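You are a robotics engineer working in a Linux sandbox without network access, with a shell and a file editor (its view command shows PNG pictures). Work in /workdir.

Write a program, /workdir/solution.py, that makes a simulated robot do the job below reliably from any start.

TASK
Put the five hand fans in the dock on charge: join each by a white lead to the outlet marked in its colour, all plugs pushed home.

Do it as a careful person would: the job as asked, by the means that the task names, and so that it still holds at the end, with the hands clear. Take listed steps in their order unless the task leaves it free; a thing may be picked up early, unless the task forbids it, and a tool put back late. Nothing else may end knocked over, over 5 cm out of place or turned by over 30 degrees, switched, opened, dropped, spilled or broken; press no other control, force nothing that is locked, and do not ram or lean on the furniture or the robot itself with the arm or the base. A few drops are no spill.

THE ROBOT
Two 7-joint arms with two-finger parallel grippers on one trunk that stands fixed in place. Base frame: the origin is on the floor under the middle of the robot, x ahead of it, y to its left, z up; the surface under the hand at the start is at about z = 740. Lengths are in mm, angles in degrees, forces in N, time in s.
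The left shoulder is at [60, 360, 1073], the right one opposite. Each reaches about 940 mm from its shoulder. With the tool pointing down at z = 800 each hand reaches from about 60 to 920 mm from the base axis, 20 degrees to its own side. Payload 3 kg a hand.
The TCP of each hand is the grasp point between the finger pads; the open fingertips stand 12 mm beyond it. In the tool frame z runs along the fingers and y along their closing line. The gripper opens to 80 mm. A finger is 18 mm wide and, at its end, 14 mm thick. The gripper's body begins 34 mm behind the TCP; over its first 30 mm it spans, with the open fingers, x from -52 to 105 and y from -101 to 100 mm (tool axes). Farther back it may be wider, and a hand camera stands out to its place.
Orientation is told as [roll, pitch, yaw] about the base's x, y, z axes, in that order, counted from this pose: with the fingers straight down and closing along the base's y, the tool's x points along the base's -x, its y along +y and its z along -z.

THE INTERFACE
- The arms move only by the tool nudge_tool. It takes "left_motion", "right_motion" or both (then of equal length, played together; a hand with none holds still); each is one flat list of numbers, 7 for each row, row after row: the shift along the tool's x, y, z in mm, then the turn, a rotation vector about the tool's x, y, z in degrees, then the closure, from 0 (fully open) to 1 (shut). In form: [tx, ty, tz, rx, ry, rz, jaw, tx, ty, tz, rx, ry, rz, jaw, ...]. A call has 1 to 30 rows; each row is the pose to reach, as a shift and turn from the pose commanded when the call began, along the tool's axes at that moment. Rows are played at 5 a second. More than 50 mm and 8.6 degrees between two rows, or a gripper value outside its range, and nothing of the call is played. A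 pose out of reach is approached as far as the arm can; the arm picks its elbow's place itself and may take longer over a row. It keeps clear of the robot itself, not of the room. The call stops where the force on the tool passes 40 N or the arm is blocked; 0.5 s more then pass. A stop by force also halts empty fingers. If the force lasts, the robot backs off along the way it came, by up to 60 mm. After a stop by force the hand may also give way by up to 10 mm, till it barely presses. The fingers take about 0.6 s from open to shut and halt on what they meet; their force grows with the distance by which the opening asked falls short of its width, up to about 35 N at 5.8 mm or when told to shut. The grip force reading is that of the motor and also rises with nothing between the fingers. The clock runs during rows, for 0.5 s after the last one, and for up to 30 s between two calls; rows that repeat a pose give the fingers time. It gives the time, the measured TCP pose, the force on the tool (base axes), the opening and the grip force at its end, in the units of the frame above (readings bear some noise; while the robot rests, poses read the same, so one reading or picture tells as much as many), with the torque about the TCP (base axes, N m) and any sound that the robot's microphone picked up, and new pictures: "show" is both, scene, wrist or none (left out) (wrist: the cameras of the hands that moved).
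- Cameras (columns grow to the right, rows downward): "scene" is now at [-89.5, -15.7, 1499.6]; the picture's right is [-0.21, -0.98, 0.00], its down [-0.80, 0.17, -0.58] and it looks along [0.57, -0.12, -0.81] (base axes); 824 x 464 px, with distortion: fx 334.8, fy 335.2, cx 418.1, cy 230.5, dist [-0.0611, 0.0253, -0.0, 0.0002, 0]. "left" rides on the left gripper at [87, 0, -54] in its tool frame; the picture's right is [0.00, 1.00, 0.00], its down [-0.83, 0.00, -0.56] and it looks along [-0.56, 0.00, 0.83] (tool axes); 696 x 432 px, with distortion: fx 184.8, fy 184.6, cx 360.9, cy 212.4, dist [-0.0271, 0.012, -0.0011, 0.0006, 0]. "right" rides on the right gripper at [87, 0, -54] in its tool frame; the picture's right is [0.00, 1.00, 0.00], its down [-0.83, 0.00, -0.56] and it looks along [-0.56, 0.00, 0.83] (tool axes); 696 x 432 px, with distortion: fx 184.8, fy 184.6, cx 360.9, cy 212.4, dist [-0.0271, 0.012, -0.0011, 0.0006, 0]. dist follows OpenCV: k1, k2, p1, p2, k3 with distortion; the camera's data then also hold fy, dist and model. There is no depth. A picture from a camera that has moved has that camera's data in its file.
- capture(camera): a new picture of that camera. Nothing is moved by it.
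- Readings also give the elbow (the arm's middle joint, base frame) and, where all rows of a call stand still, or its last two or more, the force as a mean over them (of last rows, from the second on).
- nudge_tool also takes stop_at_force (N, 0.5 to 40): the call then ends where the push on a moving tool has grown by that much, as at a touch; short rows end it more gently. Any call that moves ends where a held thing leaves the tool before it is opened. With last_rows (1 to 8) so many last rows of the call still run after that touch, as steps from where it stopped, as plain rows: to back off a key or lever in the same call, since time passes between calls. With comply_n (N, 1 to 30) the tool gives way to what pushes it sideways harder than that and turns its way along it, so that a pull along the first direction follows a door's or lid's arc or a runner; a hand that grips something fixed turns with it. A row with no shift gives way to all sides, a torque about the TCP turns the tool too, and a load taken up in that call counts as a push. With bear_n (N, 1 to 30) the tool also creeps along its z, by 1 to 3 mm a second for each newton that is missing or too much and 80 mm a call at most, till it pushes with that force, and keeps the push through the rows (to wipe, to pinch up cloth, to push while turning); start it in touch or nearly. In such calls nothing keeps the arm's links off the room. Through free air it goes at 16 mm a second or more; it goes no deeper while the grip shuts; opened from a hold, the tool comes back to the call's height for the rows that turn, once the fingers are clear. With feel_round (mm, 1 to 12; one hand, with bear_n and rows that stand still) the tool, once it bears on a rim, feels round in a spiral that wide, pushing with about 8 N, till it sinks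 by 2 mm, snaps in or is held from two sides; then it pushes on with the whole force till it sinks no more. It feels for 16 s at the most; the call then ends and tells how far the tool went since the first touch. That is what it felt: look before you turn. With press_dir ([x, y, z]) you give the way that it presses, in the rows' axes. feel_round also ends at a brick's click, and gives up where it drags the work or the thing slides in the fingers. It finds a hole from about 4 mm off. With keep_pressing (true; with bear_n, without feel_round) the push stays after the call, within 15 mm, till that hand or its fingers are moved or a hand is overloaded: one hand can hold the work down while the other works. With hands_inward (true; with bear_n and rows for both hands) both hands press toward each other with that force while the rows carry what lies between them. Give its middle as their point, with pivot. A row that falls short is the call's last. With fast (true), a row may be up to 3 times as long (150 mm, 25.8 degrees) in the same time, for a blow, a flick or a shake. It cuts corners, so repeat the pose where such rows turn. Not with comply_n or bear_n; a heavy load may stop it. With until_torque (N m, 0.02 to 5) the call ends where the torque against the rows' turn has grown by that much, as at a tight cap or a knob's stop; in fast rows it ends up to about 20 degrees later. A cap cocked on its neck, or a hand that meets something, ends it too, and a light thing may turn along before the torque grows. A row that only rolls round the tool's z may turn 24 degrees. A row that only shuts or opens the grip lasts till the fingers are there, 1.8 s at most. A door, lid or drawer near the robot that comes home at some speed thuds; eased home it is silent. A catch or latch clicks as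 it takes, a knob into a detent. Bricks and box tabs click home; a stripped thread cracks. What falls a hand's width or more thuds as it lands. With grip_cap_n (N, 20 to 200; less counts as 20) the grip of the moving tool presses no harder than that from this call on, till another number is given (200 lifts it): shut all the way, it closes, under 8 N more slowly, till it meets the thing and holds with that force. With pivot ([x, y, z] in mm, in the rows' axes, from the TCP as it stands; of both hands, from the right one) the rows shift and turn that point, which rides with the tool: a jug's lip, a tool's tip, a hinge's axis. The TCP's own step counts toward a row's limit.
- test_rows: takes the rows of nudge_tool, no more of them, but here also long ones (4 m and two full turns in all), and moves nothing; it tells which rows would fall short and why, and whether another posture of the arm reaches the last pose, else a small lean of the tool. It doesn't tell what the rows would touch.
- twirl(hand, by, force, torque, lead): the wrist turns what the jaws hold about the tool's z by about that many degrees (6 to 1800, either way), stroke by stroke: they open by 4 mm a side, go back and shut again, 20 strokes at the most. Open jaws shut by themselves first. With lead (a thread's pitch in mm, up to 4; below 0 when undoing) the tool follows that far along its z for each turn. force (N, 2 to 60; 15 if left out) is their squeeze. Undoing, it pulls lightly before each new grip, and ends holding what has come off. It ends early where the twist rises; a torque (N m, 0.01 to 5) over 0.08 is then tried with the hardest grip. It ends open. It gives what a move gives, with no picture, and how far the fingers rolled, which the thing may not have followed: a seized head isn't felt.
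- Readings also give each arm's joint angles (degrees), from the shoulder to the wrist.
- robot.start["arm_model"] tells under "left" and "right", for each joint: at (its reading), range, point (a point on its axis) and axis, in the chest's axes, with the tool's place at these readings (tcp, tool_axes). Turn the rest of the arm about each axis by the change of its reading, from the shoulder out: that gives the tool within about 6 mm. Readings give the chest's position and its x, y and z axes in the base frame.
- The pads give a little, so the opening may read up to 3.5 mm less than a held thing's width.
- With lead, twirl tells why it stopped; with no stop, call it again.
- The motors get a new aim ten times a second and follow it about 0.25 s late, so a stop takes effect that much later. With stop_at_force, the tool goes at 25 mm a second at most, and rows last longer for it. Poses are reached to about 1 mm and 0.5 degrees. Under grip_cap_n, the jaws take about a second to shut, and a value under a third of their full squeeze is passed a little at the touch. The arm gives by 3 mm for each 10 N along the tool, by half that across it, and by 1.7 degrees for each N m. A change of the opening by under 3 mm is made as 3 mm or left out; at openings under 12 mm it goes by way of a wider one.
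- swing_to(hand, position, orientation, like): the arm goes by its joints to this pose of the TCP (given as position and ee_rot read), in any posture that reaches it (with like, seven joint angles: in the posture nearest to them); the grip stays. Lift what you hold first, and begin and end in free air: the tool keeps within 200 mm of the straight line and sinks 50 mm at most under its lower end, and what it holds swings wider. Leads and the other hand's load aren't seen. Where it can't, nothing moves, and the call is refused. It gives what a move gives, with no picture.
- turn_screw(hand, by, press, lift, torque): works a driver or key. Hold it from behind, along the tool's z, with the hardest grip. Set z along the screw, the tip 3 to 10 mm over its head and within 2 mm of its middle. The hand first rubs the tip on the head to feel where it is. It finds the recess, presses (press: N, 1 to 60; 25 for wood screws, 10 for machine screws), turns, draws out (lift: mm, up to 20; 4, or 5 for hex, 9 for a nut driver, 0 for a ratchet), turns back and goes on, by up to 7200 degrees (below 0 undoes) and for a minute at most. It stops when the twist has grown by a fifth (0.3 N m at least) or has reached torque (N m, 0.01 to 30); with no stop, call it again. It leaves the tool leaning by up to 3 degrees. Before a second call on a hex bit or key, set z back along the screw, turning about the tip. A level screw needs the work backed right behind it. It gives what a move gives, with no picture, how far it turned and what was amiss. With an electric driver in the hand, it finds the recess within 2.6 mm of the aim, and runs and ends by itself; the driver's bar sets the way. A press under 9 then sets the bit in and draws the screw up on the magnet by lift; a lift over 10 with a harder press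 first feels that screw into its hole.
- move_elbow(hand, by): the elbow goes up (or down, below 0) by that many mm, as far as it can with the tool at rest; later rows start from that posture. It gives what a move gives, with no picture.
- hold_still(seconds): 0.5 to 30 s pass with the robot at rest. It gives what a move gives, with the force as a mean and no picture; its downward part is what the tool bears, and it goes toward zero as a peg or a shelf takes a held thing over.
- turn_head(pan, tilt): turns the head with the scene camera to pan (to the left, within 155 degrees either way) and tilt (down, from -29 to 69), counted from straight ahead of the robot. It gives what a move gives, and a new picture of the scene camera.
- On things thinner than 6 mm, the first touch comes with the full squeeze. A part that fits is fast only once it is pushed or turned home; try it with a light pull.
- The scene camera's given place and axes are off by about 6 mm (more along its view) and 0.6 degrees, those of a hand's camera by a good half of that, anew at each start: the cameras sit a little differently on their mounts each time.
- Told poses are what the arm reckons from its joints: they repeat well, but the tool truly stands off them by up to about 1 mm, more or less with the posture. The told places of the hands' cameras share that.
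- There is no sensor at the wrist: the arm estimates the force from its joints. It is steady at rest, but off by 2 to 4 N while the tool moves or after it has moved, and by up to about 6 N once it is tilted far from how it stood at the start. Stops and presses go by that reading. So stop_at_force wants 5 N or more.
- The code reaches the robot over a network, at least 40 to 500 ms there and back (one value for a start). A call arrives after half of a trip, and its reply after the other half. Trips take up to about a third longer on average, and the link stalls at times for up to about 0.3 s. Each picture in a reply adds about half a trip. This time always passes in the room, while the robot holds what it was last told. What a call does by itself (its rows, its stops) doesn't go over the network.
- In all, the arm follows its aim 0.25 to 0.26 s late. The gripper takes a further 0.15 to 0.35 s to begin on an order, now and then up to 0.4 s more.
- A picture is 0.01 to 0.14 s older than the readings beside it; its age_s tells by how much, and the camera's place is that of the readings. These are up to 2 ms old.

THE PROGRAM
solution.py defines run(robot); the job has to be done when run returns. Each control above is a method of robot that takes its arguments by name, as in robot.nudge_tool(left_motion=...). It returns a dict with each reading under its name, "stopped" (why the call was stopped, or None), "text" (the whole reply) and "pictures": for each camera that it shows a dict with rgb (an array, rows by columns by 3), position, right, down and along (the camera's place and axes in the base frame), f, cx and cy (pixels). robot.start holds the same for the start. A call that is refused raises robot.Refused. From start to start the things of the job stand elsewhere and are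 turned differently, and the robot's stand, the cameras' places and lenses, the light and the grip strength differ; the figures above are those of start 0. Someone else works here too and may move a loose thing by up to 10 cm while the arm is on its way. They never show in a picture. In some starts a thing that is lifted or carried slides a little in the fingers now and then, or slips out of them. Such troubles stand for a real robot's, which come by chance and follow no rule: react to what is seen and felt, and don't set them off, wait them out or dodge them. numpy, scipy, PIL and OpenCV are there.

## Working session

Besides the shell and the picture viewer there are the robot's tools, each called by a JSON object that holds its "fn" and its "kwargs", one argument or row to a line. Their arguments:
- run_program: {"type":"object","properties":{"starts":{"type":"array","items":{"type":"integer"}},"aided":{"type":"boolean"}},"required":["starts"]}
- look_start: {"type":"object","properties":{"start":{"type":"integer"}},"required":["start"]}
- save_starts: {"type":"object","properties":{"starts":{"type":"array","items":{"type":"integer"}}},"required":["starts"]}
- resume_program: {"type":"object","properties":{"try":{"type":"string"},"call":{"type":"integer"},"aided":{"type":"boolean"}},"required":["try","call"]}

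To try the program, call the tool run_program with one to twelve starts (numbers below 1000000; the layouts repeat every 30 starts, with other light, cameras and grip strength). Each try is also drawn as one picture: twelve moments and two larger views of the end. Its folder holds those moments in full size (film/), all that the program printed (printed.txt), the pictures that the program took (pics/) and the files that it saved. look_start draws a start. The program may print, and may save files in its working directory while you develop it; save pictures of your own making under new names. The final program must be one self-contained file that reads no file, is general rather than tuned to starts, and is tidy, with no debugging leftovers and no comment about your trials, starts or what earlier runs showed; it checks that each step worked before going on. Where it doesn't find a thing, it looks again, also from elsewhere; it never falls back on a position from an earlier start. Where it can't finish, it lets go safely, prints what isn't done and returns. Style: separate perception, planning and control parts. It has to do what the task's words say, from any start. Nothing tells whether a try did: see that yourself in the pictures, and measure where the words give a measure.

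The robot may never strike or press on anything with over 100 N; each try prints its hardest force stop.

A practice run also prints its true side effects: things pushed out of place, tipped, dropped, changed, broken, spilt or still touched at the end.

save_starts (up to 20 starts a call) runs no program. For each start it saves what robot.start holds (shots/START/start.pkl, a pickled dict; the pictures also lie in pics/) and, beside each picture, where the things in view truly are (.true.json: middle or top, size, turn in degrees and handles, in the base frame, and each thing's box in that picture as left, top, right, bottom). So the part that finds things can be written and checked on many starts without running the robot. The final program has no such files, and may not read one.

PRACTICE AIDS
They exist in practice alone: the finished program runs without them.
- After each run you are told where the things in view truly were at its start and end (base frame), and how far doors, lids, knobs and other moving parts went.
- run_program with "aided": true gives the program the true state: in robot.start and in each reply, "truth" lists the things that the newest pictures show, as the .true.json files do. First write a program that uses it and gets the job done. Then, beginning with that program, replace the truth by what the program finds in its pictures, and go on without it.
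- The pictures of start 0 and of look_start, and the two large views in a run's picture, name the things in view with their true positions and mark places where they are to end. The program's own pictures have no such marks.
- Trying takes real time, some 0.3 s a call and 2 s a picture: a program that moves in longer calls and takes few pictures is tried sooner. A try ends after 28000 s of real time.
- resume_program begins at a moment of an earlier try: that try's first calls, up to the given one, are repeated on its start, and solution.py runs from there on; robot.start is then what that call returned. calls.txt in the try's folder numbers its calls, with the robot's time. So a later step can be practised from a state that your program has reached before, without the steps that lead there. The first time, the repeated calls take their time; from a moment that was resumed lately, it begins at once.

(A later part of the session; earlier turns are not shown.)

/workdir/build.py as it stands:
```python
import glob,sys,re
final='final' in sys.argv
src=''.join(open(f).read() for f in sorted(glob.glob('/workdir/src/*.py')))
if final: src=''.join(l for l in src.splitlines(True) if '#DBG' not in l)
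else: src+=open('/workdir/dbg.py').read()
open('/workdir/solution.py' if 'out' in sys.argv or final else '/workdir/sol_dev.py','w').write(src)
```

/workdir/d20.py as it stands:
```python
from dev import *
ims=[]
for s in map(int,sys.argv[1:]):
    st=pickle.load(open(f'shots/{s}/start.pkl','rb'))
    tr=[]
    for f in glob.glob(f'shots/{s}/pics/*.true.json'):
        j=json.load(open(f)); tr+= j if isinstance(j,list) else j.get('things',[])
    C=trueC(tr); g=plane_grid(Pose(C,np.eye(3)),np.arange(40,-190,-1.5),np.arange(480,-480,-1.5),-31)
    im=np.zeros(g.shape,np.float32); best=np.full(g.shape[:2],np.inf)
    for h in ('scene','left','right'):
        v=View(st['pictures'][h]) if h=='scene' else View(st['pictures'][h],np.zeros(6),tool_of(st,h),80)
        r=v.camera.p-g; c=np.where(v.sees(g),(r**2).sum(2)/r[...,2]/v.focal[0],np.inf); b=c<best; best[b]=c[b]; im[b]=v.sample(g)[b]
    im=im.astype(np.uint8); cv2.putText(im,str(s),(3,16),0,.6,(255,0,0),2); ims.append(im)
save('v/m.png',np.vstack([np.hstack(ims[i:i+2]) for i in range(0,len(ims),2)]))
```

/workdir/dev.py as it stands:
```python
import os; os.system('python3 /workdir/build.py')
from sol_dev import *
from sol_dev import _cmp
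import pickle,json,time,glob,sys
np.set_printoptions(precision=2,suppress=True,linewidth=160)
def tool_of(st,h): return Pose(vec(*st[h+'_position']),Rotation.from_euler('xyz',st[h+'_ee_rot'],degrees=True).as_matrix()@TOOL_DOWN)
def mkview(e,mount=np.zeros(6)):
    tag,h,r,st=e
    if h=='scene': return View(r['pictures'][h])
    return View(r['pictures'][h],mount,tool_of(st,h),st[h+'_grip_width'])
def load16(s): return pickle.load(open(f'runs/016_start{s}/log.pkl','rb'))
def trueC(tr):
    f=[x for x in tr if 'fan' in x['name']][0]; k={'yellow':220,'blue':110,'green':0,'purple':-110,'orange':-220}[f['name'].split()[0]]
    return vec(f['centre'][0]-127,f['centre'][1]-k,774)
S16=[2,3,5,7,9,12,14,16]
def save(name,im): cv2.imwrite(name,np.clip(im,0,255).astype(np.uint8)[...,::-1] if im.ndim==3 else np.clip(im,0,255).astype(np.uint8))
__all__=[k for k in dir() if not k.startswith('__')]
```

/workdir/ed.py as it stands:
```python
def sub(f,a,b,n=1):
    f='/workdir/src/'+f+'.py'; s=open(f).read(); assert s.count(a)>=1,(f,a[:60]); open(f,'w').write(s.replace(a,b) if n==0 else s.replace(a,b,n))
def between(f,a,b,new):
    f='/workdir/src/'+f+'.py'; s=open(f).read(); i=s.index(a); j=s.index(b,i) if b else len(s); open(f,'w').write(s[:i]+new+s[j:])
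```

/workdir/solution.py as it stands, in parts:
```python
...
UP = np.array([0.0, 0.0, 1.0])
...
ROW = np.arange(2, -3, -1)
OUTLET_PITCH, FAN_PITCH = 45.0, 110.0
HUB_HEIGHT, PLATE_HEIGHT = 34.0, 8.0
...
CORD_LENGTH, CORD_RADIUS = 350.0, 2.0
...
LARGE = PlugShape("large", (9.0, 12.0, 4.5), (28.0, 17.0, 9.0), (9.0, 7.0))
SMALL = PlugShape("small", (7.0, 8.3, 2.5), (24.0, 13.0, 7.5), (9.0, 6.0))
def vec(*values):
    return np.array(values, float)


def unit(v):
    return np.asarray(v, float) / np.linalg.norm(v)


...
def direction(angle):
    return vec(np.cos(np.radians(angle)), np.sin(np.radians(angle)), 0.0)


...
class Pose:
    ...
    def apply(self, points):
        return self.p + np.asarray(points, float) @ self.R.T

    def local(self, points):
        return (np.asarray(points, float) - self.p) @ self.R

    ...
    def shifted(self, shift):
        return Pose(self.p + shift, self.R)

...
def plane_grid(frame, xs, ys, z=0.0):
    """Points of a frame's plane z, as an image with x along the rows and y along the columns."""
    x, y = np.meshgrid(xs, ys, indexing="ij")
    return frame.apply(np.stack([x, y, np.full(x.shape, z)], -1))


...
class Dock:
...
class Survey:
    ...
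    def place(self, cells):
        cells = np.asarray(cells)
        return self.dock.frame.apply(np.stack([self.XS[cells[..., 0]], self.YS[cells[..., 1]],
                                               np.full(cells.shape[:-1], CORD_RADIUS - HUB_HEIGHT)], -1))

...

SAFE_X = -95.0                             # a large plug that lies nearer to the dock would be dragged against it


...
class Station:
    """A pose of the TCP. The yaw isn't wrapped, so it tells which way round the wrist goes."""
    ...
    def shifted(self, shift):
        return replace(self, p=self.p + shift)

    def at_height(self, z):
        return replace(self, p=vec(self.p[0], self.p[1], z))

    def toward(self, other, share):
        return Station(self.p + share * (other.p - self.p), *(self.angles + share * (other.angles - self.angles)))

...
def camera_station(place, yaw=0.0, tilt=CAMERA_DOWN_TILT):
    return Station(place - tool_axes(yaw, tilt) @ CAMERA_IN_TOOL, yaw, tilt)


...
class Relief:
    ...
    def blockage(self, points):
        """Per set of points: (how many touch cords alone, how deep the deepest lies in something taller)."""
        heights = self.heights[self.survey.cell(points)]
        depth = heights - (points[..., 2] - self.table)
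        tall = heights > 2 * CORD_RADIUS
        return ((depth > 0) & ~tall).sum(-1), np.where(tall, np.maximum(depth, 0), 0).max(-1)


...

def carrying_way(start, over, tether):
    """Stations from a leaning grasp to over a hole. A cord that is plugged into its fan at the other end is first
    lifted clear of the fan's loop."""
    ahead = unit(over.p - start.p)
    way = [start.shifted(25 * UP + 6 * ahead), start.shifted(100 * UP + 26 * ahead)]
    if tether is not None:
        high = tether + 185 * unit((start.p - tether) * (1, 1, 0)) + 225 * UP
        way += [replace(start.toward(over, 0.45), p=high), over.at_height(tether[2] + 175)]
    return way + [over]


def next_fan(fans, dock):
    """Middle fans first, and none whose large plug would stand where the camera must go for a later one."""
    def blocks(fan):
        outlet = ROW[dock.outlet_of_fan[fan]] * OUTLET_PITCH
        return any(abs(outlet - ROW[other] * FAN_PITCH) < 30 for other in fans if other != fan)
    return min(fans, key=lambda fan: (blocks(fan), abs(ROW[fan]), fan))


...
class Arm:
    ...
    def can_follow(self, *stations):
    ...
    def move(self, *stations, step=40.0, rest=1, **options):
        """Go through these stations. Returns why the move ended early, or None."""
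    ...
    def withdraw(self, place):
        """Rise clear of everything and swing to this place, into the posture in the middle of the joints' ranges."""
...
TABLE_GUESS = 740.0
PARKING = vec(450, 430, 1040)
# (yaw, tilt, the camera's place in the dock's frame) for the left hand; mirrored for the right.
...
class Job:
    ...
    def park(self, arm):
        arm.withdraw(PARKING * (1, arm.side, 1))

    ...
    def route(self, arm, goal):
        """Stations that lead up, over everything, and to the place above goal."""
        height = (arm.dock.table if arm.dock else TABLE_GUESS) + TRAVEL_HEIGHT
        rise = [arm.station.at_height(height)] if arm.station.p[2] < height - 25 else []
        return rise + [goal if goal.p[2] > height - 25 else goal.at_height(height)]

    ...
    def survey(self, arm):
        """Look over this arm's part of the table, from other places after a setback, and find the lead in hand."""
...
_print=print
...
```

View /workdir/v/m.png

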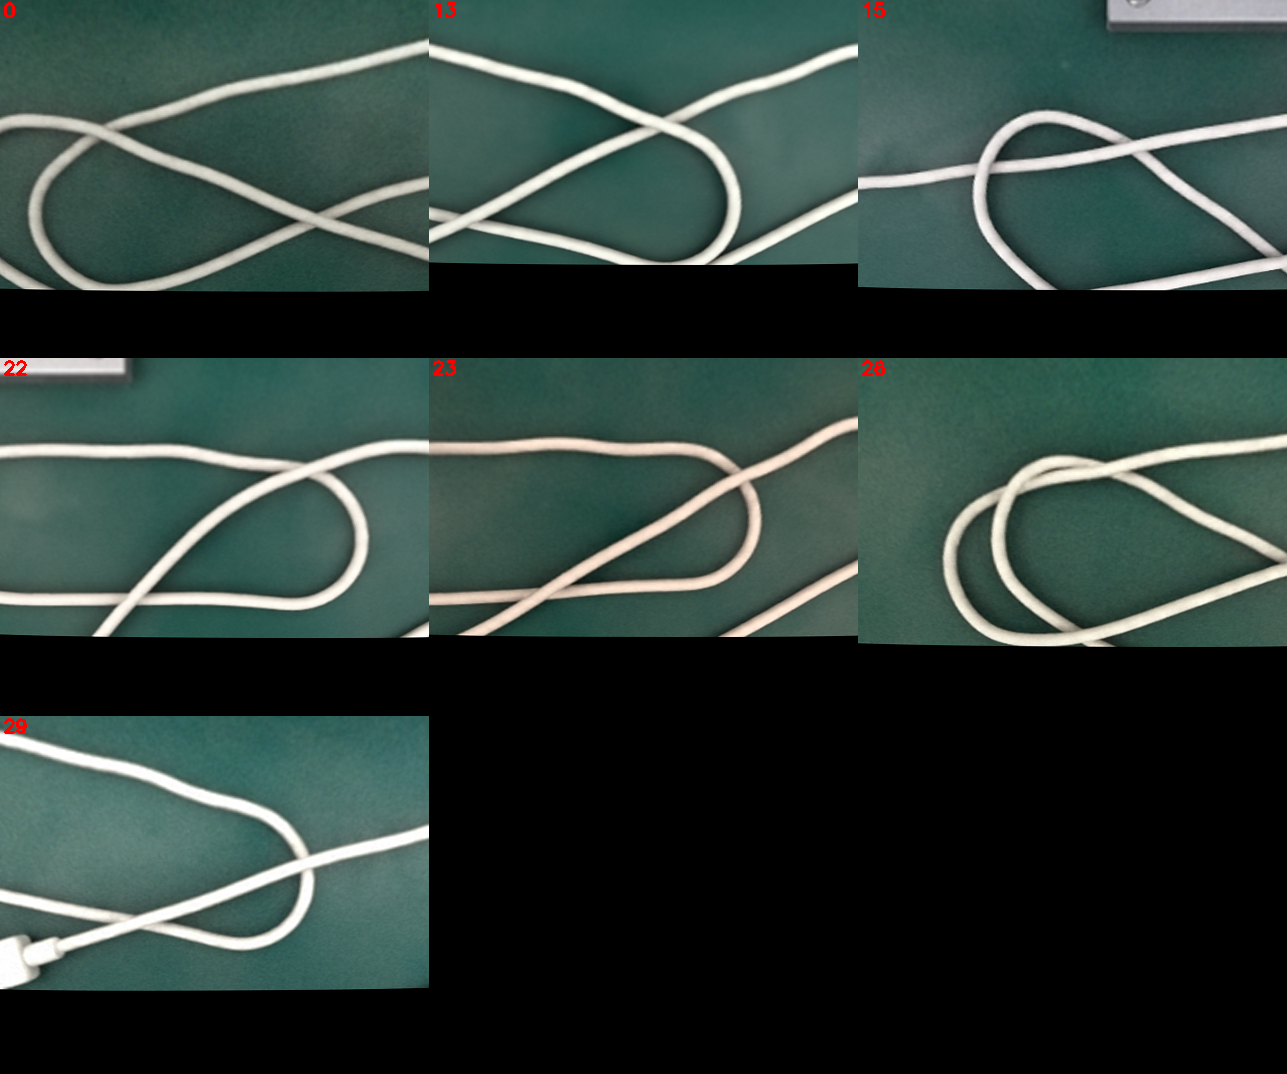

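```bash
cd /workdir; for r in runs/02[34]_* runs/03[12]_*; do echo -n "$r: grips $(grep -c '] grip' $r/log.txt) "; grep -h "left the tool\|slipped" $r/log.txt | grep -v "! " | cut -c1-60 | tr '\n' ';'; echo; done; grep -h "held change" runs/03[12]_*/log.txt | awk '{gsub(/[\[\]]/," "); if ($4>3||$4<-3) print}' | head; python3 d20.py 0 1 2 3 4 5 6 7 8 9 12 15
```

```text
runs/023_start1: grips 23 
runs/023_start3: grips 19 
runs/023_start7: grips 19 
runs/024_start0: grips 7 
runs/024_start12: grips 14 
runs/024_start15: grips 21 
runs/024_start2: grips 15 
runs/024_start4: grips 18 
runs/024_start5: grips 17 
runs/024_start6: grips 15 
runs/024_start8: grips 14 
runs/024_start9: grips 10 [149] stopped stopped in row 10 (right hand): the held thing;
runs/031_start0: grips 33 
runs/031_start12: grips 17 
runs/031_start15: grips 27 
runs/031_start2: grips 19 
runs/031_start5: grips 20 
runs/031_start6: grips 28 
runs/031_start8: grips 21 
runs/031_start9: grips 27 [731] SETBACK Trying again: the large plug slipped out of th;
runs/032_start0: grips 17 
runs/032_start15: grips 59 
runs/032_start8: grips 25 
runs/032_start9: grips 30 [184] stopped stopped in row 6 (right hand): the held thing ;[1235] stopped stopped in row 5 (right hand): the held thing;
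 678  held change   5.3  1.2 -0.    -0.  -0.   1.6  16.4
 932  held change   3.2  0.1 -0.     0.   0.1 -0.4  12.3
 948  held change   3.7  0.3 -0.     0.   0.1 -0.9  16.4
 1899  held change   4.2  0.3 -0.     0.   0.1 -0.9  16.2
 346  held change  -3.1 -0.3 -0.    -0.   0.  -1.2  16.2
 317  held change  -3.3 -0.1 -0.    -0.   0.  -0.4  16.5
 537  held change   3.1 -0.6 -0.    -0.   0.1  1.1  12.1
```

View /workdir/v/m.png

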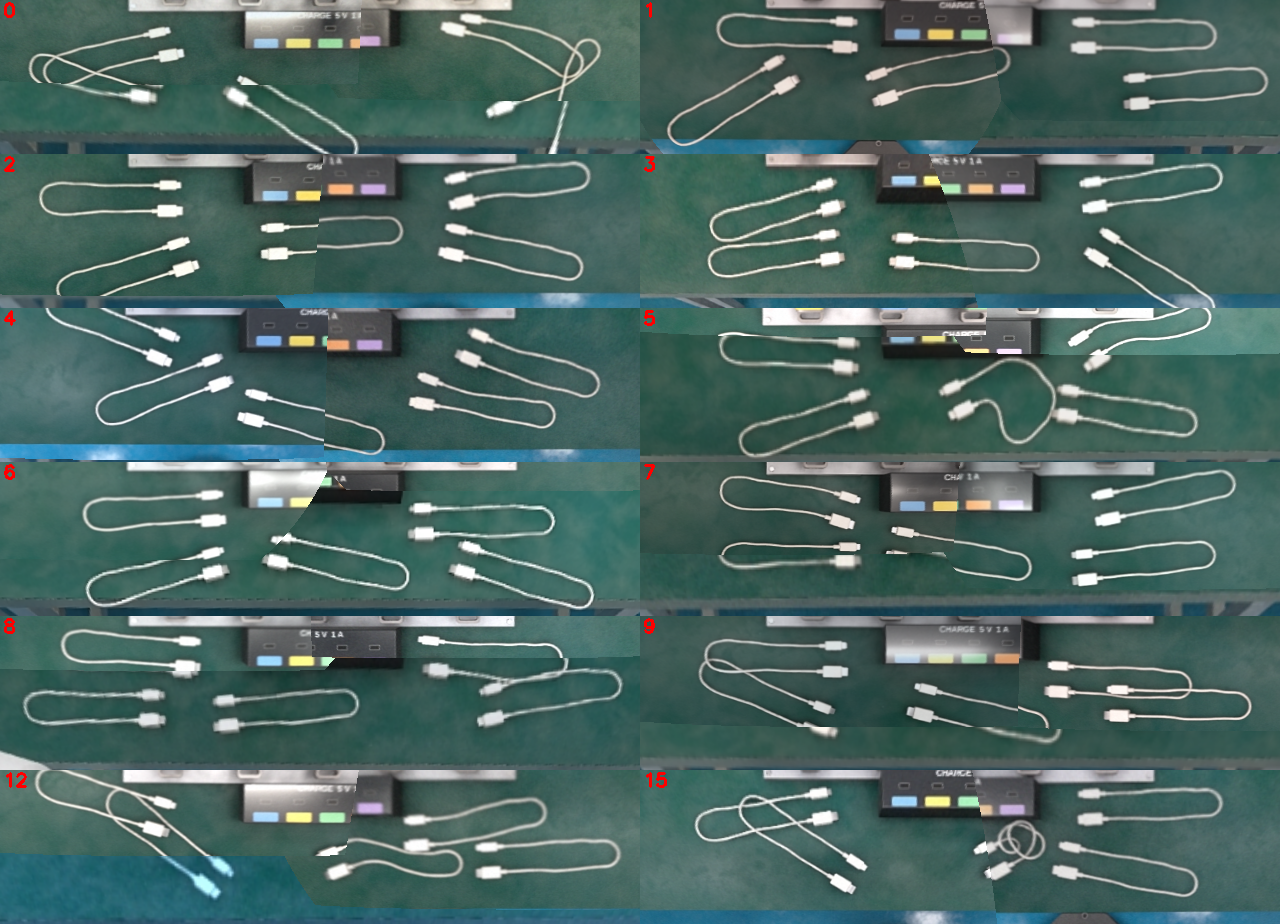

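```bash
cd /workdir
cat > /tmp/e3.py <<'EOF'
import sys; sys.path.insert(0,'/workdir')
from ed import *
between('f_plan','def carrying_way(','def next_fan(','''def landing_place(relief, socket):
    """A bare place in front of a socket on which the other plug of its lead can be let down."""
    dock = relief.survey.dock
    row = dock.frame.local(socket)[1]
    wanted = row + 0.3 * np.clip(row, -FAN_PITCH, FAN_PITCH) * (abs(row) < 1.5 * FAN_PITCH)
    ys = wanted + np.arange(-60, 61, 10)
    spots = plane_grid(dock.frame, [LANDING_X], ys, -HUB_HEIGHT)[0]
    bed = plane_grid(Pose(0.5 * UP, dock.frame.R), np.arange(-20, 70, 3), np.arange(-35, 36, 3)).reshape(-1, 3)
    cords, depth = relief.blockage(spots[:, None] + bed)
    return spots[np.argmin(0.3 * abs(ys - wanted) + np.minimum(cords, 40) + 3 * depth)]


def dangling_way(start, over, foot, landing):
    """Stations from a leaning grasp to over a hole, by which the lead is lifted over foot till it hangs free, which
    parts it from other leads and undoes its coils, and is let down with its other plug on the landing place."""
    def above(place, height):
        return replace(start, p=vec(*place[:2], landing[2] + height) - HANGING * direction(start.yaw))
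    top = CORD_LENGTH + LARGE.length + 50
    lifted, down = above(foot, 250), above(landing, top - 70)
    return [start.toward(lifted, 0.35).at_height(landing[2] + 125), lifted, above(foot, top), above(landing, top), down,
            down.toward(over, 0.45).at_height(landing[2] + 315), down.toward(over, 0.85).at_height(landing[2] + 240)]


def arching_way(start, over, tether):
    """Stations from a leaning grasp to over a hole, by which a cord that is plugged into a fan at its other end is
    lifted clear of the fan's loop."""
    high = tether + 185 * unit((start.p - tether) * (1, 1, 0)) + 225 * UP
    return [start.shifted(100 * UP + 26 * unit(over.p - start.p)), replace(start.toward(over, 0.45), p=high),
            over.at_height(tether[2] + 175)]


''')
sub('f_plan','''
SAFE_X = -95.0 ''','''LANDING_X = -125.0                         # where, in the dock's frame, a hanging plug is let down
HANGING = 40.0                             # how far behind the TCP the cord hangs from a plug in the leaning grasp
SAFE_X = -95.0 ''')
sub('h_job','PARKING = vec(450, 430, 1040)','PARKING = vec(400, 560, 1060)')
EOF
python3 /tmp/e3.py; python3 build.py out; cat >> solution.py <<'EOF'

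def run(robot):
    J=Job(robot)
    for arm in J.arms.values(): J.park(arm)
    arm=J.arms['left']; out=[]
    for dx,dy in ((420,40),(420,-110),(470,-60),(520,-110),(520,90),(570,-110),(570,90)):
        dock=Dock(Pose(vec(dx,dy,774),np.eye(3))); arm.dock=dock; F=dock.frame
        arm.withdraw(F.apply((-80,100,220)))
        arm.move(camera_station(F.apply((-30,310,205))))
        for fan,oy in ((2,0),(1,90),(0,45)):
            sock=F.apply((117,ROW[fan]*110,6.5)); outl=F.apply((0,oy,0))
            for shape,g,yaw in ((LARGE,(-130,ROW[fan]*110+10),0),(LARGE,(-130,ROW[fan]*110+40),-15),(SMALL,(-90,170) if fan<2 else (-135,50),90 if fan<2 else -90)):
                hole=outl if shape is LARGE else sock
                start=Station(F.apply((*g,-34+14.7)),yaw,-48); mouth=Station(hole+(-10,0,15),0,42); over=mouth.shifted(90*UP)
                if shape is LARGE: base=arching_way(start,over,sock)
                else: base=dangling_way(start,over,F.apply((-70,350 if fan<2 else -120,-34)),F.apply((-125,ROW[fan]*110,-34)))
                row=''
                for sw in (0,30,-30,55,-55,None):
                    way=[start.shifted(100*UP)] if sw is None else base[:-2]+[replace(s,yaw=s.yaw+sw) for s in base[-2:]]
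                    row+='+' if arm.can_follow(*J.route(arm,start),start,*way,over,mouth) else '-'
                if shape is SMALL: row+=' '+('+' if arm.can_follow(*J.route(arm,start),start,*base[:5]) else '-')
                out.append(row)
        _print(dx,dy,' | '.join(' '.join(out[i:i+3]) for i in (0,3,6))); out=[]
EOF
```

```text
(no output)
```

{"fn": "run_program", "kwargs": {
  "starts": [1],
  "aided": true
}}

```text
start 1: the program ran to its end; ended at 93 s after 424 calls; force stops 0; side effects: none; picture: runs/036_start1/film.png
truly, at the start (base frame, mm): white lead middle [512.0, 276.0, 742.0]; large plug middle [489.0, 167.0, 744.0], turned 178.0 degrees; small plug middle [527.0, 166.0, 744.0], turned 178.0 degrees; white lead middle [392.0, 355.0, 742.0]; large plug middle [431.0, 252.0, 744.0], turned -149.0 degrees; small plug middle [464.0, 271.0, 744.0], turned -149.0 degrees; white lead middle [457.0, 0.0, 742.0]; large plug middle [414.0, 100.0, 744.0], turned 19.0 degrees; small plug middle [450.0, 113.0, 744.0], turned 19.0 degrees; white lead middle [508.0, -308.0, 742.0]; large plug middle [488.0, -199.0, 744.0], turned 0.0 degrees; small plug middle [526.0, -198.0, 744.0], turned 0.0 degrees; white lead middle [434.0, -386.0, 742.0]; large plug middle [406.0, -278.0, 744.0], turned 5.0 degrees; small plug middle [444.0, -275.0, 744.0], turned 5.0 degrees; yellow hand fan middle [647.0, 210.0, 769.0], turned -90.0 degrees
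truly, at the end (base frame, mm): white lead middle [512.0, 276.0, 742.0]; large plug middle [489.0, 167.0, 744.0], turned 178.0 degrees; small plug middle [527.0, 166.0, 744.0], turned 178.0 degrees; white lead middle [392.0, 355.0, 742.0]; large plug middle [431.0, 252.0, 744.0], turned -149.0 degrees; small plug middle [464.0, 271.0, 744.0], turned -149.0 degrees; white lead middle [457.0, 0.0, 742.0]; large plug middle [414.0, 100.0, 744.0], turned 19.0 degrees; small plug middle [450.0, 113.0, 744.0], turned 19.0 degrees; white lead middle [508.0, -308.0, 742.0]; large plug middle [488.0, -199.0, 744.0], turned 0.0 degrees; small plug middle [526.0, -198.0, 744.0], turned 0.0 degrees; white lead middle [434.0, -386.0, 742.0]; large plug middle [406.0, -278.0, 744.0], turned 5.0 degrees; small plug middle [444.0, -275.0, 744.0], turned 5.0 degrees; yellow hand fan middle [647.0, 210.0, 769.0], turned -90.0 degrees
420 40 ++++++ ++++++ ++++++ + | ++++++ ++++++ ++++++ + | ++++++ ++++++ ++++++ +
420 -110 ++++++ ++++++ -----+ - | ++++++ ++++++ ++++++ + | ++++++ ++++++ ++++++ +
470 -60 ++++++ ++++++ -----+ - | ++++++ ++++++ ++++++ + | ++++++ ++++++ ++++++ +
520 -110 ++++++ ++++++ -----+ - | ++++++ ++++++ ++++++ + | ++++++ ++++++ ++++++ +
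520 90 ++++++ ++++++ ++++++ + | ++++++ ++++++ ++++++ + | ++++++ ++++++ ++++++ +
570 -110 ++++++ ++++++ -----+ - | ++++++ ++++++ ++++++ + | ++++++ ++++++ ++++++ +
570 90 ++++++ ++++++ ++++++ + | ++++++ ++++++ ++++++ + | ++++++ ++++++ ++++++ +
```

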